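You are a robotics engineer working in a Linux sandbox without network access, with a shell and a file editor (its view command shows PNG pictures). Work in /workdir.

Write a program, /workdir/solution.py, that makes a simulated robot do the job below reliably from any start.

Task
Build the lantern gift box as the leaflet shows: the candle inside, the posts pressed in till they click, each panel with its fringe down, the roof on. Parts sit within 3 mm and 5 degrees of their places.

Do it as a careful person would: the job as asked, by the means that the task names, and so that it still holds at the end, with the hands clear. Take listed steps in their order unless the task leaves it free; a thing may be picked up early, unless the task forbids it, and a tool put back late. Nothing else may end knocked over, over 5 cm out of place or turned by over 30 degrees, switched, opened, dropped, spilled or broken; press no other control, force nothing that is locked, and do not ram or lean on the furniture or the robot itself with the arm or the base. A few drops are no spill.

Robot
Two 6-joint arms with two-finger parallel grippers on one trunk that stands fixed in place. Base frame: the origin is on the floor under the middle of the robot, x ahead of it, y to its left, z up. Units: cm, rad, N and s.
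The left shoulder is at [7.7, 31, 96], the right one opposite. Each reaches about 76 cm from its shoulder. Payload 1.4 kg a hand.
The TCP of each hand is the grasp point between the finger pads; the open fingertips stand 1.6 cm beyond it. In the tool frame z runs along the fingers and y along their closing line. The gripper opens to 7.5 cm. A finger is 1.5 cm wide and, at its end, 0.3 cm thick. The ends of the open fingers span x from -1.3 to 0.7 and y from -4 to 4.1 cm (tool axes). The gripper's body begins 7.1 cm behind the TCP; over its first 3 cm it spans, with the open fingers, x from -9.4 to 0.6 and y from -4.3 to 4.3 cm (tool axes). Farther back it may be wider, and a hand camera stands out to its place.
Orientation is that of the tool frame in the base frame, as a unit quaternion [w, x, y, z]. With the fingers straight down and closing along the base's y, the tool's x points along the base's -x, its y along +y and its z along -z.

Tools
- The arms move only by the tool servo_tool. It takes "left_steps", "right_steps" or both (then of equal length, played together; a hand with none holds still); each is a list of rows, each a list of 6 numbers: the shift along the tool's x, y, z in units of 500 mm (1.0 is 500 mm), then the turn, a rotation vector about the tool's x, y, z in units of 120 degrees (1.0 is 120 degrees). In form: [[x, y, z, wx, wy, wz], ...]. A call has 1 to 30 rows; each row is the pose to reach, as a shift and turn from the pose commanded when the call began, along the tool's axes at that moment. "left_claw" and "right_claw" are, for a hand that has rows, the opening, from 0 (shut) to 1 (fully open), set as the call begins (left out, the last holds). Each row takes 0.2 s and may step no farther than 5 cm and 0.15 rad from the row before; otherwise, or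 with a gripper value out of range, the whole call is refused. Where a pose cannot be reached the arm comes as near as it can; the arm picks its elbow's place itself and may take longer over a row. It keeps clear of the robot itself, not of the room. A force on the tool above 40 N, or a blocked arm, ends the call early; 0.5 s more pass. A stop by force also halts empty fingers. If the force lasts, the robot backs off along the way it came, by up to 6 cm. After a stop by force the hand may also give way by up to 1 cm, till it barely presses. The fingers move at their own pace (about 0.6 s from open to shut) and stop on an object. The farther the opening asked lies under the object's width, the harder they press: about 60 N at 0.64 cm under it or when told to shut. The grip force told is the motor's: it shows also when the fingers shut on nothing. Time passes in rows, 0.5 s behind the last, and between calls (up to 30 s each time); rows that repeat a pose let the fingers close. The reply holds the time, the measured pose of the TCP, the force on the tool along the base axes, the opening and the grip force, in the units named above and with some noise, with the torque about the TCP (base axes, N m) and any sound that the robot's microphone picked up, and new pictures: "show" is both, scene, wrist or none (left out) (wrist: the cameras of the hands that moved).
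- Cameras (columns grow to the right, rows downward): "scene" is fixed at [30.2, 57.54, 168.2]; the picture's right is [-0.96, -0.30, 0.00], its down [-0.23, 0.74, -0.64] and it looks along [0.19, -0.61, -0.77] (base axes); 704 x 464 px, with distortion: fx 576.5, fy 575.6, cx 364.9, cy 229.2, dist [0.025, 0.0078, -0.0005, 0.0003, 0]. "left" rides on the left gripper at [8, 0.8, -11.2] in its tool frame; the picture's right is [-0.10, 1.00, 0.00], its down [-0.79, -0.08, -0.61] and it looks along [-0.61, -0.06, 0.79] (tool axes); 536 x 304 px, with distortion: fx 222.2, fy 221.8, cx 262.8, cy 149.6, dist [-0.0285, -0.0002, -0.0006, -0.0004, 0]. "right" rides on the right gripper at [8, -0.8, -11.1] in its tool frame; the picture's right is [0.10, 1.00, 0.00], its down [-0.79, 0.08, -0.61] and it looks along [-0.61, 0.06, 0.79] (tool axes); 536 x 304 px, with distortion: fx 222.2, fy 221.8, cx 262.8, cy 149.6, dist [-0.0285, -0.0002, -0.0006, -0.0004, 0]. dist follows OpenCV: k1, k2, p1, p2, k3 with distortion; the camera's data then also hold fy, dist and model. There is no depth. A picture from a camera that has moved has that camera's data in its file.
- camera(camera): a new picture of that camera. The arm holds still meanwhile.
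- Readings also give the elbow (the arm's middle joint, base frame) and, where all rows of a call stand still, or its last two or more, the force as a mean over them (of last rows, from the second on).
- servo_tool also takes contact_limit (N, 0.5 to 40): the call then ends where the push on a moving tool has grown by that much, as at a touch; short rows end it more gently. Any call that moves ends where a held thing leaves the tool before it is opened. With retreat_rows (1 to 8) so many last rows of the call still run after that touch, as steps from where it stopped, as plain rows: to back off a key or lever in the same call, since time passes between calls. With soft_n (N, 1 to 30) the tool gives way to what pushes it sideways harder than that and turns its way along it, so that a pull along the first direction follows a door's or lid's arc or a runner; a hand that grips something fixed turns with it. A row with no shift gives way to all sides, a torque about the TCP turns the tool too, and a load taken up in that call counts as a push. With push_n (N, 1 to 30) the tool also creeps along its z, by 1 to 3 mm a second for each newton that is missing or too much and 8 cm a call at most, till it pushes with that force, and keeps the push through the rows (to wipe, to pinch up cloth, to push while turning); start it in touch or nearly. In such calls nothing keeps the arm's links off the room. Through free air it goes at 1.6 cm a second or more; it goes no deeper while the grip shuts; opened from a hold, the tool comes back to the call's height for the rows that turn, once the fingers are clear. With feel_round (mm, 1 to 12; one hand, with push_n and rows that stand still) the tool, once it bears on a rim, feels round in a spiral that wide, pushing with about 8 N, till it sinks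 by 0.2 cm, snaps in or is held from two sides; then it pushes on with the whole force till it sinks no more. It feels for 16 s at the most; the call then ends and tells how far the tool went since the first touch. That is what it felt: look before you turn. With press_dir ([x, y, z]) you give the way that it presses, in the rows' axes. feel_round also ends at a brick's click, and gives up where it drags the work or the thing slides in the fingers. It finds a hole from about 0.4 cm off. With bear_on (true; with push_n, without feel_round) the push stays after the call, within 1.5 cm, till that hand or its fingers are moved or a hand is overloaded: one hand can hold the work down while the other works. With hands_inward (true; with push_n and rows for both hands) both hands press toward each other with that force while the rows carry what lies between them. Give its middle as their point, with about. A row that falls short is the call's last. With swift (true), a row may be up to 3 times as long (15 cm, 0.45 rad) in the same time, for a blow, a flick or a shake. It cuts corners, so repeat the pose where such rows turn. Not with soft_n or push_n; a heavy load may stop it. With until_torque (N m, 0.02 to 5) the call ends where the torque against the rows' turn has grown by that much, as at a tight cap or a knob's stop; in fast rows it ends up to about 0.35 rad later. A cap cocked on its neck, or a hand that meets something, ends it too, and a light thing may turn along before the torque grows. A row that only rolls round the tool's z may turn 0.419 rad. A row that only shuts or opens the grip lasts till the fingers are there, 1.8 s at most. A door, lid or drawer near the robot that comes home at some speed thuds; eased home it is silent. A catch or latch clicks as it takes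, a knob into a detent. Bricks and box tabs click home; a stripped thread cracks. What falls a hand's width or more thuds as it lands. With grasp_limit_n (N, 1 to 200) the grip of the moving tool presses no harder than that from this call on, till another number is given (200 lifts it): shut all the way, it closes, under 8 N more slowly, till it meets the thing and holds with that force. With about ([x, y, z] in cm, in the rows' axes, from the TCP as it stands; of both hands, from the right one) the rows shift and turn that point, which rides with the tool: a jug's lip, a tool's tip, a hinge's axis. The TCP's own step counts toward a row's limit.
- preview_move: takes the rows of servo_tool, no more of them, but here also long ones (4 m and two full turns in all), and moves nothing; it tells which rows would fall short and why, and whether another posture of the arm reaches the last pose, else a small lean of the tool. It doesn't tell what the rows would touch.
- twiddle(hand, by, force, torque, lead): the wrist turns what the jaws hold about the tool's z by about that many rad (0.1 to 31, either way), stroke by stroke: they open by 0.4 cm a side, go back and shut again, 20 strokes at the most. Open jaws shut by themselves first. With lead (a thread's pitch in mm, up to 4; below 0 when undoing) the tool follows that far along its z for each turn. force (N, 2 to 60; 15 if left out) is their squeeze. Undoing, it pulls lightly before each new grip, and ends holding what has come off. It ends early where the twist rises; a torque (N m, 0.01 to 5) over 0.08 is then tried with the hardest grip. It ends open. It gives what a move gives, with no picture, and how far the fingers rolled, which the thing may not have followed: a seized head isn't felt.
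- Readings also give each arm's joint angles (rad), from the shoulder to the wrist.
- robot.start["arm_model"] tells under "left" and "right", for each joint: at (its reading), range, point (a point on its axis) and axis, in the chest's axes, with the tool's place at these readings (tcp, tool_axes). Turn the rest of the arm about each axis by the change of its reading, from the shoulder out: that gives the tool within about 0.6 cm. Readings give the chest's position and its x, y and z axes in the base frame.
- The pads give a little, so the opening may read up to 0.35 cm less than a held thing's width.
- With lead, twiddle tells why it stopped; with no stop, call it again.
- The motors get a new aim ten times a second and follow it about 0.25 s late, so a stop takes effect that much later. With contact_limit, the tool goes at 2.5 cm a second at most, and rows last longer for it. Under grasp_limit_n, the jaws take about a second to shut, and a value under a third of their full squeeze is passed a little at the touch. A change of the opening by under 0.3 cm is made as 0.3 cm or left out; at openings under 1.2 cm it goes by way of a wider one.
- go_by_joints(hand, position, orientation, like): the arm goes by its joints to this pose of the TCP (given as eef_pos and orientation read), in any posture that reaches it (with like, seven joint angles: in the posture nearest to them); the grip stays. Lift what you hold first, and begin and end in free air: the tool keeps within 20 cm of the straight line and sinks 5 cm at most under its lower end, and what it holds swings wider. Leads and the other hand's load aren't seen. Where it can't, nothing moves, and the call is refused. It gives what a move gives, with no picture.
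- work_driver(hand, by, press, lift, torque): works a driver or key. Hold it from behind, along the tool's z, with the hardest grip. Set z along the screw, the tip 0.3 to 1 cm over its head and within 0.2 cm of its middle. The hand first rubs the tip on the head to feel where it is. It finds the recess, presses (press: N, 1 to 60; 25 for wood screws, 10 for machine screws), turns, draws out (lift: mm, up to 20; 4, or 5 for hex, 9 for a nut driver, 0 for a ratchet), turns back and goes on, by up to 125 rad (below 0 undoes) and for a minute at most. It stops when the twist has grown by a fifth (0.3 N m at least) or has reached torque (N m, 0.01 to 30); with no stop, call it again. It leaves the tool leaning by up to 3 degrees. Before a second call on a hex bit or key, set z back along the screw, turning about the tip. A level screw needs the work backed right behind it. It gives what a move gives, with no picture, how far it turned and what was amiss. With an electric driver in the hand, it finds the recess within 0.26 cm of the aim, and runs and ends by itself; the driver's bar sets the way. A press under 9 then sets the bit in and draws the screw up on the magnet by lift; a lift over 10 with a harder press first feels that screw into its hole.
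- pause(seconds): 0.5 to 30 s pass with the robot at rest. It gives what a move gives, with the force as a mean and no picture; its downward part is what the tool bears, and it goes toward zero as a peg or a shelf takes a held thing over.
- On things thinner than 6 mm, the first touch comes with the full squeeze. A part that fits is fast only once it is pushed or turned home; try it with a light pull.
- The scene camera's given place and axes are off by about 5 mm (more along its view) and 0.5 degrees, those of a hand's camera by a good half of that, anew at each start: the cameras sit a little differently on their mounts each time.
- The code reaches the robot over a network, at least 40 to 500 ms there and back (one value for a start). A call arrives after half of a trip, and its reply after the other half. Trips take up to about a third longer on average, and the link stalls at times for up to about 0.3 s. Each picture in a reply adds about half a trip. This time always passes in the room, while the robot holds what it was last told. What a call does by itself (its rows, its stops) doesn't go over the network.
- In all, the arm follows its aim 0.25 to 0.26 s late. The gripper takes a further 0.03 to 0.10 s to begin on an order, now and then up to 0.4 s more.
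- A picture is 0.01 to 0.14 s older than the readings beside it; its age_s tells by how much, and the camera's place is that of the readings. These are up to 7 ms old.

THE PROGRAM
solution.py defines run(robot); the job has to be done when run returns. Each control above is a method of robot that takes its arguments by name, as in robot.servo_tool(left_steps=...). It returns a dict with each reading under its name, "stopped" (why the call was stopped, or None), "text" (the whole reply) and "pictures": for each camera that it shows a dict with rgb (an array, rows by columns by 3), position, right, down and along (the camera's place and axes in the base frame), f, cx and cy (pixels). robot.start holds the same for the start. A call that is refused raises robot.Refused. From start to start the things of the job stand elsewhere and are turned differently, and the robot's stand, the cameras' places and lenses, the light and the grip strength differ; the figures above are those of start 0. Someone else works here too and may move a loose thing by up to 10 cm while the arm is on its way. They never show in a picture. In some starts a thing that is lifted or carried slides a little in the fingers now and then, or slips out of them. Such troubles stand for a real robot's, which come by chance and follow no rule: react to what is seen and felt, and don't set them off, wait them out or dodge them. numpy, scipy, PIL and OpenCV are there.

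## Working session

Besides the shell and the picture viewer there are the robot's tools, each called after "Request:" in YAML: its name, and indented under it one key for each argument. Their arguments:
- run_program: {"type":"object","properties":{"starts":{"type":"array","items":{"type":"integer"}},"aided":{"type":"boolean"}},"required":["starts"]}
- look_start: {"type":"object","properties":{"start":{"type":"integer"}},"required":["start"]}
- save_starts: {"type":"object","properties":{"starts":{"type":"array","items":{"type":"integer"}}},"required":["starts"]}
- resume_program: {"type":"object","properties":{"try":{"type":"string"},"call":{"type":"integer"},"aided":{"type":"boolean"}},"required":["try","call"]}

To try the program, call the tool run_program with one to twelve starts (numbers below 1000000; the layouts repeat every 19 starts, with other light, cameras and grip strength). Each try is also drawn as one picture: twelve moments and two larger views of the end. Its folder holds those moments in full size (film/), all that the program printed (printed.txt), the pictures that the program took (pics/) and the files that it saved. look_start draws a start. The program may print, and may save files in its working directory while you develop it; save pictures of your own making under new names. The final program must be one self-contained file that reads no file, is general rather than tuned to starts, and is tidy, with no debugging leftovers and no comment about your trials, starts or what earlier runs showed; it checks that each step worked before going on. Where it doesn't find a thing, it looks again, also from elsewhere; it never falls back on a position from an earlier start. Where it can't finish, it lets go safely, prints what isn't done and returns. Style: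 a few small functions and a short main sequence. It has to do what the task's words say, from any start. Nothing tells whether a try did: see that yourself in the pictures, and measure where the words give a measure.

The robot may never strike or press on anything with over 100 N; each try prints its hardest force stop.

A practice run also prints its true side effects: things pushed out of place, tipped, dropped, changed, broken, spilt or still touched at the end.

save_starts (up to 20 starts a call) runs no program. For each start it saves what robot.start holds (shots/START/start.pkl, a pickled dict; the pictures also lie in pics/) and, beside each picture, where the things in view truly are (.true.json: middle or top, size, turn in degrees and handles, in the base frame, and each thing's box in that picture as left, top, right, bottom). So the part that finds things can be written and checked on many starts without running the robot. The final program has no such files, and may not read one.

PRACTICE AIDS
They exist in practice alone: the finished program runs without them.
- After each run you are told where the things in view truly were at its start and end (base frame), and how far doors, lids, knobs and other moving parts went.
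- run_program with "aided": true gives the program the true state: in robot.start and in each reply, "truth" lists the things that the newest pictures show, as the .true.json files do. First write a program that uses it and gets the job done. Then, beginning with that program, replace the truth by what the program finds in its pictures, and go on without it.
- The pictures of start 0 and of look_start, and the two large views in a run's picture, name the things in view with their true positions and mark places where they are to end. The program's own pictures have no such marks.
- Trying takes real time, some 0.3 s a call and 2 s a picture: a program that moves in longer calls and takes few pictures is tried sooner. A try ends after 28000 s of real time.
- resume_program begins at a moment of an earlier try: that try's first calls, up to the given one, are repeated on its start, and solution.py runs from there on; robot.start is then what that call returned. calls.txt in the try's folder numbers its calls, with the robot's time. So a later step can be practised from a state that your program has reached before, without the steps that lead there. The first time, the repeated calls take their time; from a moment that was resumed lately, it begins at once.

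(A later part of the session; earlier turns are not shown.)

```bash
cd /workdir; cat src/3_vision.py src/4_arm.py
```

```text
# ---------------------------------------------------------------- seeing

class View:
    """One picture, white-balanced on the table, and what hides things in it."""

    def __init__(self, picture, camera, blinds):
        self.camera, self.blinds = camera, blinds
        self.focal = np.array([picture['f'], picture.get('fy', picture['f'])])
        self.centre = np.array([picture['cx'], picture['cy']])
        self.lens = np.array(picture.get('dist', np.zeros(5)), float)
        image = picture['rgb'].astype(np.float32) / 255
        r, g, b = cv2.split(cv2.blur(image, (5, 5)))
        table = (b > 1.15 * r) & (b < 2.2 * r) & (g > r) & (b > g) & (b > .25)
        if table.mean() > .02:
            image *= TINT[BLUE] / np.median(image[table], 0)
        self.tones, self.linear, self.soft = tones(image), image ** 2.2, cv2.GaussianBlur(image, (0, 0), 1.2)
        self.image = image  #D
        self.size = np.array(image.shape[1::-1])

    def project(self, points):
        local = moved(inv(self.camera.pose()), points)
        x = local[..., :2] / np.maximum(local[..., 2:], .1)
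        r2 = np.minimum((x * x).sum(-1, keepdims=True), 4)
        k1, k2, p1, p2 = self.lens[:4]
        x = x * (1 + k1 * r2 + k2 * r2 * r2 + 2 * (p1 * x[..., 1:] + p2 * x[..., :1])) + r2 * [p2, p1]
        return x * self.focal + self.centre

    def rays(self, pixels):
        x = cv2.undistortPoints(((pixels - self.centre) / self.focal).reshape(-1, 1, 2), np.eye(3), self.lens)
        rays = np.c_[x[:, 0], np.ones(len(x))] @ self.camera.pose()[:3, :3].T
        return rays / norm(rays, axis=1, keepdims=True)

    def shows(self, pixels):
        return ((pixels > 4) & (pixels < self.size - 5)).all(-1)

    def likeness(self, pixels, colours):
        """From 0 to 1: how like these colours the picture is at these pixels."""
        ratio = np.log((sample(self.soft, pixels) + .06) / (TINT[colours] + .06))
        hue = np.square(np.diff(ratio)).sum(-1) / LATITUDE[colours] ** 2
        return np.exp(-(hue + (ratio.mean(-1) / .6) ** 2) / 2)

    def bare(self, things):
        """The share of these things at which the picture shows the bare table."""
        pixels = self.project(np.vstack([moved(thing.pose(), .75 * solid.outline[:, :3] + .25 * solid.corners.mean(0))
                                         for thing in things for solid in thing.solids]))
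        pixels = pixels[self.shows(pixels)]
        return (self.likeness(pixels, BLUE) > .4).mean() if len(pixels) else 0


def tones(colours):
    """Colours on a scale on which shade counts for less than hue."""
    logs = np.log(colours + .3)
    return logs - .4 * logs.mean(-1, keepdims=True)


def sample(image, pixels):
    grid = pixels.reshape(len(pixels), -1, 2).astype(np.float32)
    colours = cv2.remap(image, grid, None, cv2.INTER_LINEAR, borderMode=cv2.BORDER_REPLICATE)
    return colours.reshape(pixels.shape[:-1] + image.shape[2:])


def cast(eye, rays, bodies):
    """Distance and colour of what each ray meets first."""
    depth, colour = np.full(len(rays), 1e3), np.full(len(rays), BLUE)
    for solids, T in bodies:
        origin, local = moved(inv(T), eye), rays @ T[:3, :3]
        for solid in solids:
            middle = solid.corners.mean(0)
            beside = norm(middle - origin) ** 2 - (local @ (middle - origin)) ** 2
            near = np.flatnonzero(beside < np.square(solid.corners - middle).sum(1).max())
            slope = solid.planes[:, :3] @ local[near].T + 1e-12
            reach = -(solid.planes @ np.r_[origin, 1])[:, None] / slope
            entries = np.where(slope < 0, reach, -1e3)
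            entry, leave = entries.max(0), np.where(slope > 0, reach, 1e3).min(0)
            hit = (entry > 0) & (entry < leave) & (entry < depth[near])
            depth[near[hit]], colour[near[hit]] = entry[hit], solid.colours[entries.argmax(0)[hit]]
    return depth, colour


class Edges:
    """The points of a thing's outline that should show a change of colour in a view."""

    def __init__(self, view, thing, bodies):
        self.view, self.thing = view, thing
        T, eye = thing.pose(), view.camera.pose()[:3, 3]
        points = moved(T, thing.outline[:, :3])
        pixels = view.project(points)
        along = view.project(points + .01 * thing.outline[:, 3:] @ T[:3, :3].T) - pixels
        normal = along[:, ::-1] * (1, -1) / (norm(along, axis=1, keepdims=True) + 1e-12)
        index = np.flatnonzero(view.shows(pixels))
        sides, self.sure = np.zeros((0, 4), int), np.zeros(0, bool)
        if len(index):
            rays = view.rays(pixels[index, None] + normal[index, None] * np.c_[[-1.8, -.15, .15, 1.8]])
            depth, sides = (a.reshape(-1, 4) for a in cast(eye, rays, bodies))
            flip = depth[:, 2] < depth[:, 1]
            sides[flip], normal[index[flip]] = sides[flip, ::-1], -normal[index[flip]]
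            inner, front, behind, outer = sides.T
            good = ((inner == front) & (behind == outer) & (front != behind) & (front != HAND)
                    & ((behind != HAND) | (front == IVORY)) & (depth[:, 1:3].min(1) > norm(points[index] - eye, axis=1) - .4))
            ground = eye + rays[::4] * (eye[2] - TABLE) / np.maximum(-rays[::4, 2:], 1e-3)
            self.sure = ((behind != BLUE) | ((ground[:, 0] < 76) & (abs(ground[:, 1]) < 62)))[good]
            index, sides = index[good], sides[good]
        step = tones(TINT[sides[:, 2]]) - tones(TINT[sides[:, 1]])
        self.index, self.normal, self.colour = index, normal[index], sides[:, 1]
        self.step = step / norm(step, axis=1, keepdims=True)

    def locate(self):
        """The points' pixels, and how these move with the errors in the filter."""
        points = moved(self.thing.pose(), self.thing.outline[self.index, :3])
        pixels, *nudged = self.view.project(points + np.vstack([0 * X, X, Y, Z])[:, None] * 1e-3)
        slope = np.stack([(other - pixels) * 1e3 for other in nudged], 2)
        by_twist = np.concatenate([slope, np.cross(points[:, None], slope)], 2)
        return pixels, by_twist @ (self.thing.jacobian() - self.view.camera.jacobian())

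    def measure(self, pixels, reach):
        """How far off the nearest fitting edge in the picture lies, and how clear it is."""
        def profile(image, offsets):
            line = pixels[:, None] + self.normal[:, None] * offsets[..., None]
            return sum(sample(image, line + k * self.normal[:, None, ::-1] * (1, -1)) for k in (-1, 0, 1)) / 3

        offsets = np.arange(-reach - 1.5, reach + 1.6, .5)
        colours = profile(self.view.tones, offsets)
        change = colours[:, 4:] - colours[:, :-4]
        rise = np.maximum((change * self.step[:, None]).sum(2), 0) ** 2 / (norm(change, axis=2) + 1e-6)
        like = self.view.likeness(pixels[:, None] + self.normal[:, None] * offsets[:, None], self.colour[:, None])
        rise = np.maximum(rise, .25 * (like[:, :-4] - like[:, 4:]))
        peaks = rise[:, 1:-1] * (rise[:, 1:-1] >= rise[:, :-2]) * (rise[:, 1:-1] > rise[:, 2:])
        best = (np.sqrt(peaks) * np.exp(-(offsets[3:-3] / reach) ** 2)).argmax(1)
        off, clear = offsets[3:-3][best], np.clip((peaks[np.arange(len(best)), best] - .035) / .09, 0, 1)
        offsets = np.arange(-3.5, 3.6, .5)
        around = offsets - np.c_[[-.5, 0, .5]]
        for _ in range(2):
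            change = around * np.exp(-around ** 2 / 1.3) @ profile(self.view.linear, off[:, None] + offsets)
            left, middle, right = (change * change[:, 1:2]).sum(2).T
            off = off + np.clip((right - left) / 4 / np.maximum(2 * middle - left - right, 1e-9), -.6, .6)
        return off, clear


def best_guess(state, edges):
    """Tries many errors that the filter allows and returns the one that lays the edges best."""
    pixels, J = (np.concatenate(parts) for parts in zip(*[e.locate() for e in edges]))
    normal, step = np.vstack([e.normal for e in edges]), np.vstack([e.step for e in edges])
    some = np.linspace(0, len(pixels) - 1, 160).astype(int)
    pixels, J, normal, step = pixels[some], J[some], normal[some], step[some]
    across = np.einsum('ni,nik->nk', normal, J)
    variance, modes = np.linalg.eigh(across @ state.P @ across.T)
    wide = variance > len(some)
    if not wide.any():
        return 0
    basis = state.P @ across.T @ modes[:, wide] / np.sqrt(variance[wide])
    size = np.sqrt(variance[wide] / len(some))
    random, soft = np.random.default_rng(0), tones(edges[0].view.soft)
    tries = random.normal(size=(int(min(3000, 100 * size.prod())), len(size))) * 1.4
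    for _ in range(3):
        at = pixels + (J @ basis @ tries.T).transpose(2, 0, 1)
        rise = ((sample(soft, at + 1.5 * normal) - sample(soft, at - 1.5 * normal)) * step).sum(2)
        best = tries[np.argsort(.002 * np.square(tries).sum(1) - rise.clip(-.1, .15).mean(1))[:10]]
        tries = np.vstack([best, best.repeat(25, 0) + random.normal(size=(250, len(size))) * 1.5 / size])
    return basis @ best[0]


def fit(view, group, things):
    """Moves the filter so that the group's edges lie on the picture's. Returns which of their points do."""
    state = group[0].state
    start = state.x.copy()

    def visible():
        bodies = view.blinds + [(thing.solids, thing.pose()) for thing in things]
        return [e for e in (Edges(view, thing, bodies) for thing in group) if len(e.index)]

    edges = visible()
    if sum(len(e.index) for e in edges) < 15:
        return []
    state.x += best_guess(state, edges)
    for reach in (4, 3, 2, 2):
        edges = visible() or edges if reach > 2 else edges
        weight, pull, hits = np.zeros_like(state.P), 0, []
        for e in edges:
            pixels, J = e.locate()
            off, clear = e.measure(pixels, reach)
            J = np.einsum('ni,nik->nk', e.normal, J)
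            weighted = J.T * clear / (1 + (off / (.25 * reach)) ** 2)
            weight, pull = weight + weighted @ J, pull + weighted @ off
            hits.append(((abs(off) < 1) & (clear > .3))[e.sure])
        after = np.linalg.solve(np.eye(len(start)) + state.P @ weight, state.P)
        state.x = start + after @ (pull + weight @ (state.x - start))
    state.P = (after + after.T) / 2
    for e, hit in zip(edges, hits):
        e.thing.match = hit.mean() if len(hit) >= 10 else None
    hits = np.concatenate(hits)
    return hits


def agreement(view, bodies, T, shifts):
    """How well the picture's colours agree with these bodies standing on the table at T, for each shift."""
    corners = np.vstack([moved(local, solid.corners) for solids, local in bodies for solid in solids])
    cloud = np.random.default_rng(0).uniform(corners.min(0) - (2, 2, 0), corners.max(0) + (2, 2, 0), (400, 3))
    eye = view.camera.pose()[:3, 3]
    rays = moved(T, cloud) - eye
    rays /= norm(rays, axis=1, keepdims=True)
    depth, colours = cast(eye, rays, [(solids, T @ local) for solids, local in bodies])
    depth = np.minimum(depth, (eye[2] - TABLE) / np.maximum(-rays[:, 2], .01))
    pixels = view.project(eye + rays * depth[:, None] + shifts[:, None])
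    like = np.where(view.shows(pixels), view.likeness(pixels, colours), .2)
    weights = (colours != BLUE) / np.sqrt(np.bincount(colours)[colours])
    return like @ weights / (weights.sum() + 1e-9) * (.5 + like[:, colours == BLUE].mean(1) / 2)


def search(view, bodies, cells, period, taken):
    """The poses on the table, away from the taken places, at which these bodies look most like the picture."""
    def best(places, angles, steps):
        shifts, found = grid(steps, steps), []
        for place in places:
            poses = [pose(place) @ turn for turn in turns(angles, period)]
            vacant = (norm((place + shifts)[:, None] - np.reshape(taken, (-1, 3)), axis=2) > 7).all(1)
            scores = np.array([agreement(view, bodies, T, shifts) for T in poses]) * vacant
            k, shift = np.unravel_index(scores.argmax(), scores.shape)
            found.append((scores.max(), pose(shifts[shift]) @ poses[k]))
        return sorted(found, key=lambda hit: -hit[0])

    coarse = best(cells[view.shows(view.project(cells))], 2, np.arange(-6, 6, 1.5))
    return best([T[:3, 3] for _, T in coarse[:4]], int(period / .2), np.arange(-2.1, 2.2, .7))


# ---------------------------------------------------------------- arms

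LINKS = [(0, 0, 0), (2, 0, 0), (0, 0, 26.4), (-6, 0, 24.5), (0, 0, 7.4), (0, 0, 0)]
AXES = np.array([Z, Y, Y, Y, -X, Z])
TCP, HAND_MIDDLE, HAND_EYE = pose((4.4, 0, 16.63)), (-4.4, 0, -12), (8, 0, -11.2)
LOWEST, HIGHEST = np.array([-2.4, -1.4, .4, -1.53, -1.53, -2.05]), np.array([2.4, 2.05, 3.05, 1.53, 1.53, 2.05])
STIFFNESS = np.array([80, 80, 80, 10, 10, 10]) * 100
WOBBLE = free(.1, .003)
RUN_UP = np.array([.02, -.02, -.02, .04, -.03, .03])
ROW_UNITS = np.repeat([50, 2 * np.pi / 3], 3)


def frames(q):
    """The frames of the six joints and of the tool, from the arm's foot."""
    chain = [np.eye(4)]
    for link, axis, angle in zip(LINKS, AXES, q):
        chain.append(chain[-1] @ pose(link, axis * angle))
    return np.array(chain[1:] + [chain[-1] @ TCP])


def angles(T):
    wrist = (T @ inv(TCP))[:3, 3]
    swing = np.arctan2(wrist[1], wrist[0])
    R = pose(turn=-swing * Z)[:3, :3] @ T[:3, :3]
    side, pitch = np.arcsin(R[1, 2].clip(-1, 1)), np.arctan2(R[0, 2], -R[2, 2])
    out = norm(wrist[:2]) - LINKS[1][0] - LINKS[4][2] * np.sin(pitch)
    up = wrist[2] + LINKS[4][2] * np.cos(pitch)
    upper, fore = norm(LINKS[2]), norm(LINKS[3])
    bend = np.arccos(np.clip((out ** 2 + up ** 2 - upper ** 2 - fore ** 2) / (2 * upper * fore), -1, 1))
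    shoulder = np.arctan2(out, up) - np.arctan2(fore * np.sin(bend), upper + fore * np.cos(bend))
    elbow = bend + np.arctan2(-LINKS[3][0], LINKS[3][2])
    return np.array([swing, shoulder, elbow, np.pi - pitch - shoulder - elbow, side, np.arctan2(R[1, 0], R[1, 1])])


def levers(q, point):
    """How a point of the tool frame moves with each joint."""
    chain = frames(q)
    axes = np.einsum('nij,nj->ni', chain[:6, :3, :3], AXES)
    return np.cross(axes, moved(chain[6], np.array(point)) - chain[:6, :3, 3])


def leeway(q):
    """How far the joints are from their ends, or the hand's camera from the trunk."""
    ahead, _, up = moved(frames(q)[6], np.array(HAND_EYE))
    return min((q - LOWEST).min(), (HIGHEST - q).min(), max(ahead - 13.5, up + 9) / 25)


def pressing(q, point, force):
    """The aim at which the springy joints press a point of the tool frame down with this force."""
    return q - force * levers(q, point)[:, 2] / STIFFNESS


def between(a, b, step):
    """Motor angles from a to b, so close that the tool goes at most a step from one to the next."""
    change = twist(inv(frames(a)[6]) @ frames(b)[6])
    if norm(change[:3]) < step and norm(change[3:]) < .035 * step + .01 and abs(b - a).max() < .2:
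        return [b]
    return between(a, (a + b) / 2, step) + between((a + b) / 2, b, step)


def pointing(heading, lean):
    """The tool with its fingers down, leaning so that they point toward the heading."""
    return pose(turn=heading * Z) @ pose(turn=(np.pi - lean) * Y)


def camera_pose(picture):
    T = pose(picture['position'])
    T[:3, :3] = Rotation.from_matrix(np.c_[picture['right'], picture['down'], picture['along']]).as_matrix()
    return T


@lru_cache
def hand_solids(opening, margin):
    """Fingers, body and wrist in the tool frame."""
    def finger(side, z, far, thick):
        middle = ((.7 + far) / 2, side * (opening + thick) / 2)
        return ring(.7 - far + 2 * margin, thick + 2 * margin, z, middle)

    fingers = [Solid(finger(side, -7.1, -7, 2.2), finger(side, 1.6 + margin, -.75, .3), HAND) for side in (1, -1)]
    return fingers + [box(10 + 2 * margin, max(10, opening + 5), -10, margin - 7.1, HAND, at=(-4.4, 0)),
                      box(8, 8, -26, -10, HAND, at=(-4.4, 0))]


class Arm:
    """An arm whose true pose follows from its motor angles and the errors in the filter."""

    def __init__(self, robot, state, side):
        self.robot, self.state, self.side = robot, state, side
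        self.foot = pose(np.add(robot.start['chest position'], (6, 30 if side == 'left' else -30, 0)))
        self.slot = state.add((.03,) * 3 + (.06,) * 3 + (3e-4,) * 6 + free(1, .01) + WOBBLE)
        self.q = np.zeros(6)
        self.read(robot.start)
        self.command, self.lag, self.load, self.move, self.snapped = self.q, np.zeros(6), None, None, False
        mount = inv(self.foot @ frames(self.q)[6]) @ camera_pose(robot.start['pictures'][side])
        self.camera = Thing(state, 'camera', self, mount, free(.25, .005))

    def read(self, reply):
        w, *vector = reply[self.side + '_orientation']
        q = angles(inv(self.foot) @ pose(reply[self.side + '_eef_pos'], Rotation.from_quat([*vector, w]).as_rotvec()))
        self.state.fade(slice(self.slot.stop - 6, self.slot.stop), np.exp(-norm(q - self.q) / .7), WOBBLE)
        self.q, self.opening = q, reply[self.side + '_width']

    def errors(self, q):
        """What the joints, the foot and the tool are off by near these motor angles."""
        offset, flex, foot, tool = self.state.x[self.slot].reshape(4, 6)
        return offset + flex * levers(q, HAND_MIDDLE)[:, 2], self.foot @ pose(foot[:3], foot[3:]), pose(tool[:3], tool[3:])

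    def pose(self, q=None):
        q = self.q if q is None else q
        joints, foot, tool = self.errors(q)
        return foot @ frames(q + joints)[6] @ tool

    def plumb(self):
        """The tool's frame, turned about the fingers' closing line till it stands upright."""
        T = self.pose()
        return T @ pose(turn=np.arctan(T[2, 0] / T[2, 2]) * Y)

    def solve(self, T):
        joints, foot, tool = self.errors(angles(inv(self.foot) @ T))
        return angles(inv(foot) @ T @ inv(tool)) - joints

    def jacobian(self):
        offset, flex, foot, tool = np.arange(self.slot.start, self.slot.stop).reshape(4, 6)
        joints, base, _ = self.errors(self.q)
        J = np.zeros((6, len(self.state.x)))
        J[:, offset] = np.transpose([adjoint(T)[:, 3:] @ axis for T, axis in zip(base @ frames(self.q + joints), AXES)])
        J[:, flex] = J[:, offset] * levers(self.q, HAND_MIDDLE)[:, 2]
        J[:, foot], J[:, tool] = adjoint(base), adjoint(self.pose())
        return J

    def call(self, rows, **options):
        """Sends rows to the robot. Returns why it stopped early, if it did."""
        reply = self.robot.servo_tool(**{self.side + '_steps': rows}, **options)
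        self.read(reply)
        self.reply = reply
        self.snapped |= 'snap' in reply.get('heard', '')
        stopped = reply['stopped'] or ('out of reach' if 'reach' in reply['text'] else None)
        if stopped:
            self.command = self.q if 'measured' in stopped else self.q + self.lag
        if self.load and self.opening < .4 * WAYS[self.load.kind].width and not options.get(self.side + '_claw'):
            raise Trouble(f'the {self.load.kind} slipped out')
        return stopped

    def follow(self, path, step=3.5, **options):
        """Moves through these motor angles. Returns why it stopped early, if it did."""
        commands = [self.command]
        for q in path:
            commands += between(commands[-1], np.clip(q + self.lag, LOWEST, HIGHEST), step)
        for first in range(1, len(commands), 30):
            part, back = commands[first:first + 30], inv(frames(self.command)[6])
            self.command = part[-1]
            stopped = self.call([(twist(back @ frames(q)[6]) / ROW_UNITS).tolist() for q in part], **options)
            if stopped:
                return stopped
        return None

    def aim(self):
        return self.pose(self.command - self.lag)

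    def line(self, T, step=1.5, **options):
        start = self.aim()
        change = twist(inv(start) @ T)
        count = int(norm(change[:3]) / 1.2) + 1
        path = [self.solve(start @ pose(*(change * (i + 1) / count).reshape(2, 3))) for i in range(count)]
        return self.follow(path, step, **options)

    def held(self):
        return inv(self.pose()) @ self.load.pose() if self.load else np.eye(4)

    def miss(self, T):
        """How far the foot of the load, or the empty grip, is from where it would be with the tool at T."""
        points = moved(self.held(), self.load.foot) if self.load else np.array([4 * Y, -4 * Y])
        return norm((moved(T, points) - moved(self.pose(), points)) * (1, 1, .4), axis=1).max()

    def arrive(self, q):
        """Comes to rest with every joint arriving from the same side, so that friction always acts alike."""
        stopped = 'out of reach' if leeway(q) < 0 else self.follow([q + RUN_UP * share for share in (1, 1, .6, .3, .1, 0, 0)])
        if stopped:
            raise Trouble(stopped)

    def settle(self, T, within):
        q = self.solve(T)
        for gain in (1, .7, .5):
            self.arrive(q)
            self.lag = np.clip(self.lag + gain * np.clip(q - self.q, -.02, .02), -.06, .06)
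            if self.miss(T) < within:
                break

    def grip(self, opening, force=200):
        self.call([[0] * 6], **{self.side + '_claw': opening / 7.5}, grasp_limit_n=force)

    def press(self, force):
        self.follow([pressing(self.q, self.held()[:3, 3], share * force) for share in (.5, 1, 1, 1, .5, 0)])

    def feel(self):
        """Feels round for the hole under the load. Failing that, it lifts off and learns anew where it aims."""
        stopped = self.call([[0] * 6] * 3, push_n=10, feel_round=12, press_dir=(-self.pose()[2, :3]).tolist())
        if not stopped:
            self.command = self.q + self.lag
            self.line(raised(self.pose(), 4))
            self.arrive(self.command - self.lag)
            self.command = self.q + self.lag
```

```bash
cd /workdir; cat src/5_bench.py src/6_plan.py
```

```text
# ---------------------------------------------------------------- the workbench: looking and moving about

UPRIGHT = free(.04, .006)
SLIDE = np.array([.2, .04, .8, .01, .08, .02])
HAND_CAMERA = box(6, 5, -15, -9, HAND, at=(8.5, 0))
CELLS = grid(np.arange(30, 72, 11), np.arange(-50, 56, 11)) + TABLE * Z
LOOKOUTS = [(30, 30, -.3), (32, 16, -.9), (36, 12, .1), (30, 38, .3), (22, 24, -.2), (38, 28, -.6), (24, 8, -.6)]
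Fit = namedtuple('Fit', 'score share local x P')


class Bench:
    """Both arms and all things on the table."""

    def __init__(self, robot):
        self.robot, self.state = robot, Filter()
        self.arms = [Arm(robot, self.state, side) for side in ('left', 'right')]
        self.camera = Thing(self.state, 'camera', None, camera_pose(robot.start['pictures']['scene']), free(.5, .009))
        self.base, self.stand, self.rack, self.roof, self.candle = self.loose = [
            Thing(self.state, kind) for kind in ('base', 'stand', 'rack', 'roof', 'candle')]
        self.posts = [Thing(self.state, 'post', self.stand, pose((x, y, 2.2)), UPRIGHT) for x, y in CORNERS * 2.8]
        self.panels = [Thing(self.state, 'panel', self.rack, pose((0, y, .8)), UPRIGHT) for y in (-5.55, -1.85, 1.85, 5.55)]
        self.stand.parts, self.rack.parts = self.posts, self.panels
        self.all, self.busy = self.loose + self.posts + self.panels, list(self.arms)

    def things(self):
        return [thing for thing in self.all if not thing.root().lost]

    def group(self, root):
        return [thing for thing in self.all if thing.root() is root]

    def contents(self, holder):
        """What stands in a holder, from front to back."""
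        return sorted(self.group(holder)[1:], key=lambda part: part.pose()[0, 3])

    def left(self, source):
        return [part for part in source.parts if self.base not in (part, part.parent)]

    def nearest(self, thing):
        return min(self.arms, key=lambda arm: norm((thing.pose() - arm.foot)[:2, 3]))

    def trial(self, view, root, spread, T=None, handicap=0):
        """What a fit would give if the thing had moved so much, or stood at T."""
        x, P, local, lost = self.state.x.copy(), self.state.P.copy(), root.local, root.lost
        if T is None:
            root.loosen(spread, root.parent and root.parent.plumb())
        else:
            root.put(None, T, spread)
        hits = fit(view, self.group(root), self.things())
        share = np.mean(hits) if len(hits) >= 15 else None
        result = Fit(share - handicap * (1 + 80 / len(hits)) if share else 0, share, root.local, self.state.x, self.state.P)
        self.state.x, self.state.P, root.local, root.lost = x, P, local, lost
        return result

    def elsewhere(self, view, root):
        """Trials in the holes that the thing was over, and at the free places where the picture looks like it."""
        bodies = [(thing.solids, np.eye(4) if thing is root else thing.local) for thing in self.group(root)]
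        taken = [thing.pose()[:3, 3] for thing in self.things() if thing.parent is None and thing is not root]
        cells = CELLS if root.local is None else CELLS[norm((CELLS - root.pose()[:3, 3])[:, :2], axis=1) < 25]
        places = [] if root in self.posts + self.panels else search(view, bodies, cells, PERIOD[root.kind], taken)
        return ([self.trial(view, root, flat(.15, .02), holder.pose() @ local, handicap=.1) for holder, local in root.holes]
                + [self.trial(view, root, flat(1, .1), T, handicap=.16) for score, T in places if score > .3])

    def follow(self, view, root):
        """Fits a thing and all that rides on it to the view, first as if it had kept still."""
        trials, bare = [], 1
        if not root.lost:
            spread = SLIDE if root.parent else np.array(flat(.6, .06))
            trials, bare = [self.trial(view, root, .03 * spread)], view.bare(self.group(root))
            if trials[0].share is None:
                return
            if trials[0].share < (.88 if root.parent else .75):
                trials.append(self.trial(view, root, spread, handicap=.05))
        if not root.parent and bare > .12 and all(trial.score < .6 for trial in trials):
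            trials += self.elsewhere(view, root)
        if root.parent: say('    trials', np.array([t.share for t in trials]))  #D
        best = max(trials, key=lambda trial: trial.score, default=None)
        if best and best.score > .4:
            root.lost, (_, root.seen, root.local, self.state.x, self.state.P) = False, best
        elif not root.parent and bare > .5:
            root.lost = True

    def look(self, arm=None):
        """Takes a picture and corrects all that it shows."""
        if arm:
            arm.call([[0] * 6], show='wrist')
        picture = arm.reply['pictures'][arm.side] if arm else self.robot.camera(camera='scene')['pictures']['scene']
        blinds = [(hand_solids(each.opening, .4), each.pose()) for each in self.arms]
        view = View(picture, arm.camera if arm else self.camera, blinds)
        for root in sorted((thing for thing in self.all if thing.root() is thing), key=lambda thing: thing.lost):
            root.seen = None
            self.follow(view, root)
        return view

    def survey(self, arm, lookouts):
        side = np.sign(arm.foot[1, 3])
        for x, y, heading in lookouts:
            self.travel(arm, pose((x, side * y, 98)) @ pointing(side * heading, .35))
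            self.look(arm)

    def locate(self, thing):
        """Looks for a lost thing from everywhere."""
        if thing.lost:
            self.rest()
            self.look()
        for arm, lookout in product(self.arms, LOOKOUTS):
            if thing.lost:
                self.survey(arm, [lookout])
        if thing.lost:
            raise Trouble(f'the {thing.kind} is nowhere to be seen')

    def obstacles(self, ignore):
        return [thing for thing in self.things() if thing not in ignore and thing.root().parent is None]

    def room(self, points, ignore=()):
        """How far these points are from all things on the table."""
        local = [(moved(inv(thing.pose()), points), thing.solids) for thing in self.obstacles(ignore)]
        return min(distance(at[norm(at, axis=1) < 16], solids) for at, solids in local)

    def hand_room(self, T, opening, ignore):
        """How far a hand at T is from all things on the table."""
        edges = np.vstack([moved(inv(T) @ thing.pose(), thing.outline[:, :3]) for thing in self.obstacles(ignore)])
        return min(distance(edges, hand_solids(opening, 0) + [HAND_CAMERA]), self.room(moved(T, hand_points(opening)), ignore))

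    def travel(self, arm, goal):
        """Goes up, across and down to the goal, no higher than it takes to clear everything."""
        self.rest(but=arm)
        start, points, routes = arm.aim(), hand_points(arm.opening), []
        if arm.load:
            points = np.vstack([points, moved(arm.held(), arm.load.outline[::2, :3])])
        for level in max(start[2, 3], goal[2, 3]) + np.arange(0, 22, 2):
            up, down = climb(arm, start, level), climb(arm, goal, level)[::-1]
            sweep = [moved(arm.pose(q), points) for q in [up[-1]] + between(up[-1], down[0], 3)]
            gap = min(min(self.room(at), at[:, 2].min() - TABLE + 1) for at in sweep)
            routes.append((gap, up[2::2] + [up[-1], down[0]] + down[1:]))
            if gap > 2:
                break
        self.busy = list({*self.busy, arm})
        stopped = arm.follow(max(routes, key=lambda route: route[0])[1])
        if stopped:
            raise Trouble(stopped)

    def rest(self, but=None):
        """Parks the arms at the sides."""
        busy, self.busy = [arm for arm in self.arms if arm in self.busy], []
        for arm in busy:
            if arm is not but:
                outward = pose(turn=.95 * np.sign(arm.foot[1, 3]) * Z)
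                self.travel(arm, arm.foot @ outward @ pose((27, 0, 4)) @ pointing(0, .35))
                self.busy = []

    def align(self, arm, goal, within):
        """Settles at a goal that depends on what is seen, till what is seen agrees."""
        for _ in range(4):
            arm.settle(goal(), within)
            self.look(arm)
            if arm.miss(goal()) < within:
                break


def climb(arm, T, level):
    """Motor angles that take the tool straight up to a level, leaning where it would else not reach."""
    path, foot = [arm.solve(T)], arm.held()[:3, 3]
    while T[2, 3] < level - .5:
        T = raised(T, 1.5)
        for _ in range(12):
            if leeway(arm.solve(T)) > .04:
                break
            pivot = pose(moved(T, foot))
            outward = np.cross(pivot[:3, 3] - arm.foot[:3, 3], Z)
            T = pivot @ pose(turn=.04 * outward / norm(outward)) @ inv(pivot) @ T
        else:
            break
        path.append(arm.solve(T))
    return path


@lru_cache
def hand_points(opening):
    return np.vstack([solid.outline[::4, :3] for solid in hand_solids(opening, 0) + [HAND_CAMERA]])


# ---------------------------------------------------------------- choosing how to take and where to put

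ORDER = ('candle', 'stand', 'rack', 'roof')
SEATS = {'candle': [pose(FLOOR * Z)], 'roof': [pose((DECK + POST - RIM) * Z)],
         'stand': [pose((x, y, DECK)) for x, y in CORNERS * SOCKET], 'rack': [turn @ pose((0, SOCKET, DECK)) for turn in turns(4)]}
EASY = .5
Plan = namedtuple('Plan', 'cost arm part grasp seat action', defaults=[None] * 5)


def grasps(kind):
    """Tool poses in the part's frame, with their lean."""
    way = WAYS[kind]
    for turn, lean in product(turns(way.headings), np.radians(range(5, 62, 5))):
        if kind == 'base':
            for side in (4.25, -4.25):
                yield lean, turn @ pose((0, side, way.grip)) @ pointing(0, lean) @ pose((-.5 * np.sin(lean), 0, -1.6))
        else:
            yield lean, turn @ pose(way.grip * Z) @ pointing(0, lean)


def strain(arm, T, rise):
    """How awkward it is to work between this pose and so much above it."""
    postures = [arm.solve(T), arm.solve(raised(T, rise))]
    spare = min(map(leeway, postures))
    if spare < .03:
        return np.inf
    return 2 * max(0, .15 - spare) + max(0, .95 - min(q[2] for q in postures)) + .05 * abs(postures[0][5])


def plan(bench, parts, seats, rise, force=0):
    """The easiest way to take one of the parts to one of the seats, which are poses in the room."""
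    way, options, best = WAYS[parts[0].kind], [], Plan(np.inf)
    for arm, (lean, grasp) in product(bench.arms, grasps(parts[0].kind)):
        takes = [strain(arm, part.pose() @ grasp, way.approach) + .15 * sum(norm(grasp - bad) < .3 for bad in part.bad_grasps)
                 for part in parts]
        for seat in seats if min(takes) < np.inf else ():
            cost = abs(lean - way.lean) + strain(arm, seat @ grasp, rise)
            options += [Plan(cost + extra, arm, part, grasp, seat) for part, extra in zip(parts, takes)]
    for option in sorted(options, key=lambda option: option.cost):
        if option.cost >= best.cost:
            break
        if leeway(pressing(option.arm.solve(option.seat @ option.grasp), inv(option.grasp)[:3, 3], force)) < .03:
            continue
        gap = min(bench.hand_room(T @ option.grasp, way.opening, [option.part]) for T in (option.part.pose(), option.seat))
        cost = option.cost + .3 * max(0, 1.2 - gap)
        if gap > .1 and cost < best.cost:
            best = option._replace(cost=cost)
    if not best.arm:
        raise Trouble(f'the {parts[0].kind} is out of reach')
    return best


def next_seat(bench, source):
    """The next free seat for a source's parts, in the base's frame. Posts go into the far sockets first."""
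    taken = [part.local[:3, 3] for part in bench.contents(bench.base)]
    seats = [seat for seat in SEATS[source.kind] if all(norm(seat[:3, 3] - at) > 1 for at in taken)]
    far = max(seats, key=lambda seat: norm((bench.base.pose() @ seat - bench.nearest(source).foot)[:2, 3]))
    return far if source is bench.stand else seats[0]


def next_move(bench, source, place=None):
    """The move that takes a source to a place, or else the next one that its parts need.

    A holder is dragged by its front part, which then stays in it till last, to push it back by.
    """
    stored, way = bench.contents(source), WAYS[source.parts[0].kind]
    strays = [part for part in source.parts if not part.parent]
    if len(stored) == 1 and not strays and norm(source.drawn) > 3.5:
        place = pose(source.drawn * (2 / norm(source.drawn) - 1)) @ source.pose()
    if place is not None and stored:
        move = plan(bench, stored[:1], [place @ stored[0].local], way.approach)
        return move._replace(cost=move.cost - .25, action=drag)
    if place is not None:
        move = plan(bench, [source], [place @ turn for turn in turns(way.symmetry)], 2.5)
        return move._replace(cost=move.cost - .6, action=carry)
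    seats = [bench.base.pose() @ next_seat(bench, source) @ turn for turn in turns(way.symmetry)]
    parts = strays or stored[int(source.drawn.any()):] or stored
    move = plan(bench, parts, seats, way.sinks + 1.5, max(way.presses, default=0))
    return move._replace(seat=inv(bench.base.pose()) @ move.seat, action=install)


def vacant_places(bench, thing, near):
    """Places on the table with room around them, the nearest first."""
    group, places = bench.group(thing), []
    spots = grid(np.arange(33, 43, 1.5), np.arange(-39, 40, 1.5)) + TABLE * Z
    rooms = np.array([bench.room(thing.outline[::3, :3] + spot, group) for spot in spots])
    for i in np.argsort(norm(spots[:, :2] - near, axis=1) + 6 * np.maximum(0, 3.5 - rooms)):
        if rooms[i] > 1 and all(norm(spots[i] - place[:3, 3]) > 5 for place in places):
            places.append(pose(spots[i]))
    return places


def detours(bench, source):
    """Where a source may be put to make the work easier, with what that counts. A panel only pulls across its slot."""
    T = source.pose()
    if source is bench.base:
        yield from ((0, place) for place in vacant_places(bench, source, (36, 0))[:7])
        return
    yield 0, None
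    if source in source.parts:
        yield from ((.1, place) for place in vacant_places(bench, source, (36, bench.nearest(source).foot[1, 3] * .8))[:5])
    elif len(bench.contents(source)) > 1:
        directions = ([-T[:3, 1] * np.sign(T[0, 1])] if source is bench.rack
                      else [pose(turn=angle * Z)[:3, 0] for angle in np.radians([215, 145, 180, 260, 100])])
        for length, direction in product((4, 7, 10, 14), directions):
            sweep = [moved(pose(share * length * direction) @ T, source.outline[::3, :3]) for share in (.5, 1.1)]
            if bench.room(np.vstack(sweep), bench.group(source)) > 1.5:
                yield .03 + .008 * length, pose(length * direction) @ T


def rehearse(model, kind, place, limit):
    """Plays a source's moves through on a model. Returns the cost of the hardest one, and the model."""
    source, worst = getattr(model, kind), 0
    while worst < limit and (place is not None or model.left(source)):
        move, place = next_move(model, source, place), None
        worst, change = max(worst, move.cost), move.seat @ inv(move.part.pose())
        if move.action is install:
            move.part.parent, move.part.local = model.base, move.seat
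        else:
            source.local, source.drawn = change @ source.local, source.drawn + change[:3, 3]
    for later in ORDER if kind == 'base' else ():
        if worst < limit:
            cost, _, model = easiest(model, later, limit)
            worst = max(worst, cost)
    return worst, model


def easiest(bench, kind, limit=np.inf):
    """The first detour that makes the work easy, or else the best one: its cost, its place and the model after it."""
    best = None
    for extra, place in detours(bench, getattr(bench, kind)):
        with suppress(Trouble):
            cost, model = rehearse(deepcopy(bench, {id(bench.robot): None}), kind, place, limit - extra)
            if cost + extra < limit:
                best, limit = (cost + extra, place, model), cost + extra - .04
        if limit < EASY:
            break
    if not best:
        raise Trouble(f'the {kind} is out of reach')
    return best
```

```bash
cd /workdir; cat src/7_job.py dbg.py brief.sh ev.py rp.py ed.py
```

```text
# ---------------------------------------------------------------- taking and putting

GRIPPED = (.07, .015, .07, .004, .015, .01)
AIMS = [0 * X] + [.075 * k ** .5 * pose(turn=2.4 * k * Z)[:3, 0] for k in range(9)]


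def take(bench, move):
    """Closes the fingers on a part. Returns how far the part was off the planned grasp."""
    arm, part, grasp = move.arm, move.part, move.grasp
    way, root, planned = WAYS[part.kind], part.root(), part.pose()

    def above():
        if root.lost or norm(part.pose()[:3, 3] - planned[:3, 3]) > 4:
            raise Trouble(f'the {root.kind} has moved')
        return raised(part.pose() @ grasp, way.approach)

    arm.grip(way.opening)
    bench.travel(arm, above())
    bench.look(arm)
    bench.align(arm, above, way.tolerance)
    if not root.seen:
        root.lost = True
    arm.line(raised(above(), -way.approach - (part is bench.base)))
    bench.look(arm)
    if part is bench.base:
        arm.line(arm.pose())
    if root.lost or norm((inv(arm.pose()) @ part.pose() @ grasp)[:2, 3]) > 3 * way.tolerance:
        part.bad_grasps.append(grasp)
        raise Trouble(f'the {part.kind} is not between the fingers')
    arm.grip(0, way.squeeze)
    off = twist(inv(arm.pose()) @ part.pose() @ grasp)
    say('  took', part.kind, arm.opening, off * [1, 1, 1, 57, 57, 57])  #D
    if abs(arm.opening - way.width) > min(.35, .6 * way.width):
        part.bad_grasps.append(grasp)
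        raise Trouble(f'the fingers missed the {part.kind}')
    return pose(off[:3] * (1, 0, 1), off[3:] * Y)


def lift(bench, move):
    arm, part, off = move.arm, move.part, take(bench, move)
    part.holes += [(part.parent, part.local)] if part.parent else []
    part.put(arm, off @ inv(move.grasp), free(0, 0))
    part.loosen(GRIPPED, arm.plumb())
    arm.load, arm.move = part, move
    arm.line(raised(part.pose() @ move.grasp, 2.5), step=1)
    bench.look(arm)


def withdraw(arm, way):
    arm.load = None
    arm.grip(way.opening)
    arm.line(raised(arm.pose(), way.approach + 1))


def put_down(bench, arm, place):
    """Stands the load on the table."""
    part, tool = arm.load, place @ inv(arm.held())
    tool = raised(tool, -part.outline[:, 2].min() if part.kind == 'post' else 0)
    bench.travel(arm, raised(tool, 2.5))
    arm.settle(raised(tool, 1.2), .4)
    arm.line(raised(tool, -.8))
    T = part.pose()
    part.put(None, pose((*T[:2, 3], TABLE), yaw(T) * Z), flat(.4, .04))
    withdraw(arm, WAYS[part.kind])
    bench.look(arm)


def carry(bench, move):
    if not move.arm.load:
        lift(bench, move)
    put_down(bench, move.arm, move.seat)


def drag(bench, move):
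    """Slides a holder over the table by one of the parts that stand in it."""
    arm, handle, holder = move.arm, move.part, move.part.parent
    shift = (move.seat - handle.pose())[:3, 3]
    take(bench, move)
    start, home = arm.pose(), holder.pose()
    arm.line(pose(shift * (1 + 1.2 / norm(shift))) @ arm.aim(), step=1)
    arm.line(arm.pose())
    T = arm.pose() @ inv(start) @ home
    holder.put(None, pose((*T[:2, 3], TABLE), yaw(T) * Z), flat(.7, .07))
    handle.loosen((.2 * (holder is bench.rack), 0, 0, 0, 0, 0))
    withdraw(arm, WAYS[handle.kind])
    bench.look(arm)
    holder.drawn = holder.drawn + (holder.pose() - home)[:3, 3]


def set_in(bench, arm, seat):
    """Sets the load into a seat that is given in the base's frame. Each miss corrects the next aim."""
    part, way, start = arm.load, WAYS[arm.load.kind], bench.base.pose()

    def tool(height):
        if bench.base.lost or norm((bench.base.pose() - start)[:3, 3]) > 2.5:
            raise Trouble('the base has moved')
        return bench.base.pose() @ seat @ pose(aim - drift + height * Z) @ inv(arm.held())

    def offset():
        return (moved(inv(bench.base.pose() @ seat) @ part.pose(), part.foot) - part.foot).mean(0)

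    def entered():
        return offset()[2] < way.sinks - way.entered

    rel = lambda: twist(inv(bench.base.pose() @ seat) @ part.pose()) * [1, 1, 1, 57, 57, 57]  #D
    aim = drift = 0 * Z
    part.holes[1:] = [(bench.base, seat)]
    bench.travel(arm, tool(way.sinks + 2.5))
    bench.look(arm)
    for aim in AIMS:
        bench.align(arm, lambda: tool(way.sinks + .6), .12)
        arm.snapped = False
        say('  hover', rel(), 'aim', aim[:2], 'drift', drift[:2])  #D
        arm.line(tool(way.sinks - 2 * way.entered), step=.4)
        say('  down', rel())  #D
        miss = (offset() - aim).clip(-.25, .25) * (1, 1, 0)
        if part.kind == 'post' and not entered() and abs(miss).max() < .25:
            arm.feel()
            say('  felt', rel(), arm.snapped)  #D
        elif entered():
            arm.line(tool(0 if part.kind == 'post' else -.6), contact_limit=10)
        for force in way.presses:
            if entered() and not arm.snapped:
                arm.press(force)
                say('  press', force, rel(), arm.snapped)  #D
        bench.base.loosen(flat(.15, .01))
        part.loosen(GRIPPED, arm.plumb())
        bench.look(arm)
        say('  end', rel())  #D
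        if arm.snapped if part.kind == 'post' else abs(offset()).max() < .45:
            part.put(bench.base, seat, free(.08, .01))
            withdraw(arm, way)
            bench.look(arm)
            say('  left at', bench.state.x[part.slot] * [1, 1, 1, 57, 57, 57], part.match)  #D
            if part.match is None or part.match > .4:
                return
            part.lose()
            raise Trouble(f'the {part.kind} did not stay in its place')
        arm.line(raised(arm.pose(), max(0, way.sinks + 1.2 - offset()[2])))
        drift = drift + .6 * miss
    raise Trouble(f'the {part.kind} does not go in')


def install(bench, move):
    if not move.arm.load:
        lift(bench, move)
    set_in(bench, move.arm, move.seat)


def back_off(bench):
    """Takes the hands up and out of the way, and notes what has left them."""
    for arm in bench.arms:
        if arm.load and arm.opening < .4 * WAYS[arm.load.kind].width:
            arm.load.lose()
            arm.load = None
        if arm in bench.busy:
            if not arm.load:
                arm.grip(min(arm.opening + 1.5, 7.5))
            arm.follow(climb(arm, arm.pose(), min(arm.pose()[2, 3] + 9, 100)))
            bench.look(arm)


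def persist(bench, step):
    """Does a step, and after a trouble looks again and tries anew."""
    for attempts_left in (3, 2, 1, 0):
        try:
            return step()
        except Trouble as trouble:
            say('TROUBLE', trouble)  #D
            back_off(bench)
            if not attempts_left:
                raise


# ---------------------------------------------------------------- the job

def advance(bench, source):
    """Makes the next move with a source, or carries on with the one whose part is in the hand."""
    for thing in [bench.base, source] + source.parts:
        bench.locate(thing.root())
    begun = [arm.move for arm in bench.arms if arm.load]
    move = begun[0] if begun else next_move(bench, source, easiest(bench, source.kind)[1])
    tell_plan(move)  #D
    move.action(bench, move)


def finish(bench, source):
    """Brings the base to its work place, or installs the parts of another source."""
    for _ in range(len(source.parts) + 5):
        persist(bench, lambda: advance(bench, source))
        if not bench.left(source):
            return
    raise Trouble(f'the {source.kind} does not get within reach')


def build(bench):
    bench.rest()
    bench.look()
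    for arm in bench.arms:
        bench.survey(arm, LOOKOUTS[:3])
    for thing in bench.loose:
        bench.locate(thing)
    for kind in ('base', *ORDER):
        finish(bench, getattr(bench, kind))


def run(robot):
    bench = Bench(robot)
    try:
        build(bench)
    except (Trouble, robot.Refused) as trouble:
        missing = [part.kind for kind in ORDER for part in bench.left(getattr(bench, kind))]
        print(f'Stopped: {trouble}. Not done: {", ".join(missing)}.')
    for arm in bench.arms:
        with suppress(Trouble, robot.Refused):
            if arm.load:
                persist(bench, lambda: put_down(bench, arm, vacant_places(bench, arm.load, (40, arm.foot[1, 3]))[0]))
    with suppress(Trouble, robot.Refused):
        bench.rest()
    bench.look()  #D


# ================= development only
import pickle, time, traceback
np.set_printoptions(precision=2, suppress=True, linewidth=200)
OUT = open('out.txt', 'w'); CALLS = []
def say(*a): OUT.write(' '.join(f'{x:.2f}' if isinstance(x, float) else str(x) for x in a) + '\n'); OUT.flush()
NAMES = dict(base='lantern base', stand='lantern post', rack='lantern panel', roof='lantern roof', candle='battery candle')
class Spy:
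    def __init__(s, robot):
        s.r, s.start, s.Refused, s.truth = robot, robot.start, robot.Refused, {}; CALLS.append(('start', {}, robot.start)); s.note(robot.start)
    def note(s, r):
        T = r.get('truth') or []
        if isinstance(T, dict): T = T.get('things', [])
        for n in set(t['name'] for t in T): s.truth[n] = [t for t in T if t['name'] == n]
    def __getattr__(s, name):
        def call(**k):
            r = getattr(s.r, name)(**k); CALLS.append((name, k, r)); s.note(r)
            extra = {a: b for a, b in r.items() if not (a in ('stopped', 'text', 'clock', 'truth', 'pictures') or a.startswith(('left', 'right', 'chest')))}
            extra.pop('taken', 0); extra.pop('stops so far', 0)
            if r['stopped'] or extra: say('   !', len(CALLS) - 1, r['stopped'], extra)
            return r
        return call
def overlay(v, things, fx=1.5):
    im = cv2.resize(np.clip(v.image[..., ::-1] * 255, 0, 255).astype(np.uint8), None, fx=fx, fy=fx, interpolation=cv2.INTER_CUBIC)
    bodies = v.blinds + [(t.solids, t.pose()) for t in things]
    for t in things:
        e = Edges(v, t, bodies)
        if not len(e.index): continue
        u, _ = e.locate(); off, cl = e.measure(u, 2)
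        for a, ok in zip(u, (abs(off) < 1) & (cl > .3)): cv2.circle(im, tuple((((a + .5) * fx - .5) * 16).astype(int)), 11, (0, 255, 0) if ok else (255, 0, 255), -1, cv2.LINE_AA, 4)
    return im
SHOTS = []; SNAPS = {}
def nodes(b): return b.arms + [b.camera] + [a.camera for a in b.arms] + b.all
def freeze(b):
    N = nodes(b); ix = lambda t: None if t is None else N.index(t)
    return dict(x=b.state.x, P=b.state.P, busy=[ix(a) for a in b.busy], more=[(t.drawn, [(ix(h), l) for h, l in t.holes]) for t in N[2:]], moves=[a.move and (ix(a.move.part), a.move.grasp, a.move.seat, a.move.action.__name__) for a in b.arms], things=[(ix(t.parent), t.local, t.lost) for t in N[2:]], arms=[(a.q, a.command, a.lag, a.opening, ix(a.load)) for a in b.arms])
def restore(b, d):
    N = nodes(b); get = lambda i: None if i is None else N[i]
    b.state.x, b.state.P, b.busy = d['x'], d['P'], [get(i) for i in d['busy']]
    for t, (p, l, lost) in zip(N[2:], d['things']): t.parent, t.local, t.lost = get(p), l, lost
    for a, (q, c, l, o, i) in zip(b.arms, d['arms']): a.q, a.command, a.lag, a.opening, a.load = q, c, l, o, get(i)
    for t, (drawn, holes) in zip(N[2:], d.get('more', [])): t.drawn, t.holes = drawn, [(get(h), l) for h, l in holes]
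    for a, m in zip(b.arms, d.get('moves', [])): a.move = m and Plan(0, a, get(m[0]), m[1], m[2], globals()[m[3]])
def thaw(robot, folder, n):
    C, _, S = pickle.load(open(f'/workdir/runs/{folder}/log.pkl', 'rb')); now = robot.start
    robot.start = C[0][2]; b = Bench(robot); robot.start = now; restore(b, pickle.loads(S[n]))
    return b
_look = Bench.look
def look(self, arm=None, *a, **k):
    v = _look(self, arm, *a, **k); n = len(CALLS) - 1
    cv2.imwrite(f'o{n:03d}.jpg', overlay(v, self.things()))
    SHOTS.append((n, v.camera.pose(), v.blinds and [(e.opening, e.pose()) for e in self.arms], [(t.kind, t.pose(), self.things().index(t.root()), isinstance(t.parent, Arm)) for t in self.things()]))
    SNAPS[n] = pickle.dumps(freeze(self))
    say('  look', n, arm.side[0] if arm else 's', ' '.join(t.kind[:2] + ('LOST' if t.lost else f'{t.seen:.2f}') for t in self.all if t.root() is t and (t.seen is not None or t.lost)),
        *(['held', twist(arm.held() @ inv(arm.load.local)) * [1, 1, 1, 57, 57, 57]] if arm and arm.load else []))
    return v
Bench.look = look
_settle = Arm.settle
def settle(self, T, *a, **k):
    n = len(CALLS); s = _settle(self, T, *a, **k); say('  settle', len(CALLS) - 1, 'x%d' % (len(CALLS) - n), self.miss(T)); return s
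Arm.settle = settle
def tell_plan(p): say('PLAN', len(CALLS) - 1, 't%d' % CALLS[-1][2].get('clock', 0), p.part.kind, p.arm.side, p.cost, 'lean %d' % round(np.degrees(np.arccos(-p.grasp[2, 2]))), p.action.__name__, p.part.pose()[:2, 3], p.seat[:2, 3])
def place_by_truth(b):
    for t in b.loose:
        L = b.robot.truth.get(NAMES[t.kind])
        if L: c = np.mean([a['centre'] for a in L], 0); t.put(None, pose([c[0], c[1], 74], Z * np.radians(L[0]['yaw'])), flat(.5, .03))
def tell(b, *kinds):
    for k in kinds:
        say('   true', k, [(t['centre'], t['yaw'], t['tilt']) for t in b.robot.truth.get(NAMES.get(k, 'lantern ' + k), [])])
_run = run
def run(robot):
    try: _run(Spy(robot))
    except Exception: say(traceback.format_exc()); raise
    finally:
        say('calls', len(CALLS), 'clock', CALLS[-1][2].get('clock'), 'cpu', time.process_time())
        pickle.dump((CALLS, SHOTS, SNAPS), open('log.pkl', 'wb'))
#!/bin/bash
# brief.sh run : one line per part
for d in /workdir/runs/*${1}_start${2:-*}; do echo "== $(basename $d)"; awk '/^PLAN/{if(l)print l; l=$2" "$3" "$4" "substr($5,1,1)" l"$8":"} /hover/{l=l" H"} /felt/{l=l"f"} /press/{l=l"p"} /left at/{l=l" ok "$NF} /TROUBLE|SHIFT.*[1-9]|Error|^calls|held thing|passed its/{if(l)print l; l=""; print substr($0,1,130)} END{print l}' $d/out.txt | paste -sd'|' ; done
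# ev.py RUN [start]: outside events (things moved by others, slides in the fingers), from the truth in the log
exec(open('rp.py').read())
def things(r):
    T=r.get('truth') or []
    return T.get('things',[]) if isinstance(T,dict) else T
for d in sorted(glob.glob(f'runs/{int(sys.argv[1]):03d}_start'+(sys.argv[2] if sys.argv[2:] else '*'))):
    try: C=pickle.load(open(d+'/log.pkl','rb'))[0]
    except Exception as e: print(d,'no log');continue
    last={};out=[];near={};rel=None
    for i,(n,k,r) in enumerate(C):
        if 'left_eef_pos' not in r: continue
        H={s:tool(r,s) for s in('left','right')}
        for name in last: near[name]=min([near[name]]+[norm(h[:3,3]-last[name][1]) for h in H.values()])
        for t in things(r):
            c=np.array(t['centre'])
            if t['name'] in('lantern base','battery candle','panel rack','post stand','lantern roof'):
                if t['name'] in last and norm(c-last[t['name']][1])>1.2 and near[t['name']]>(9.5 if t['name'] in('panel rack','post stand') else 6.5) and abs(c[2]-last[t['name']][1][2])<.3:
                    out.append(f"MOVED {t['name']} {last[t['name']][0]}-{i} {last[t['name']][1][:2]}->{c[:2]} yaw {last[t['name']][2]}->{t['yaw']}")
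                last[t['name']]=(i,c,t['yaw']);near[t['name']]=min(norm(h[:3,3]-c) for h in H.values())
        if r.get('heard','') and 'thud' in r['heard']: out.append(f'thud {i}')
        if r['stopped'] and 'left the tool' in r['stopped']: out.append(f'LEFT {i}')
    prev=np.zeros(6)
    for l in open(d+'/out.txt'):
        if 'took' in l: prev=np.zeros(6);kind=l.split()[1]
        if ' held [' in l:
            h=np.array(l.split('held [')[1].strip(' ]\n').split(),float)
            if abs(h-prev)[:3].max()>.25 or abs(h-prev)[3:].max()>2: out.append(f'slide {kind} {l.split()[1]} {h-prev}')
            prev=h
    print(d[5:],*out,sep='\n    ')
import glob,pickle,sys
for f in sorted(glob.glob('/workdir/src/*.py')): exec(open(f).read())
np.set_printoptions(precision=2,suppress=True,linewidth=200)
from sheet import sheet
def rdir(n,st=None): return sorted(glob.glob(f'/workdir/runs/{n:03d}_start'+('*' if st is None else str(st))))[0]
def load(n,st=None): return pickle.load(open(rdir(n,st)+'/log.pkl','rb'))
def tool(r,s):
    w,*v=r[s+'_orientation'];return pose(r[s+'_eef_pos'],Rotation.from_quat([*v,w]).as_rotvec())
def lags(C,s):
    foot=pose((6,30 if s=='left' else -30,96));T=tool(C[0][2],s)
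    for i,(n,k,r) in enumerate(C):
        if s+'_steps' in k:
            T=T@pose(*(np.array(k[s+'_steps'][-1])*ROW_UNITS).reshape(2,3));q=angles(inv(foot)@tool(r,s));c=angles(inv(foot)@T)
            print(i,len(k[s+'_steps']),'q',(q*1000).round(),'lag',((c-q)*1000).round(),r[s+'_ft_force'])
def edit(f,*pairs):
    f='/workdir/src/'+[n for n in __import__('os').listdir('/workdir/src') if n.startswith(str(f))][0]
    s=open(f).read()
    for a,b in pairs:
        assert s.count(a)==1,(f,a,s.count(a))
        s=s.replace(a,b)
    open(f,'w').write(s)
def swap(f,first,nxt,new):
    f='/workdir/src/'+[n for n in __import__('os').listdir('/workdir/src') if n.startswith(str(f))][0]
    s=open(f).read();a=s.index(first);b=s.index(nxt,a+1) if nxt else len(s)
    open(f,'w').write(s[:a]+new+s[b:])
```

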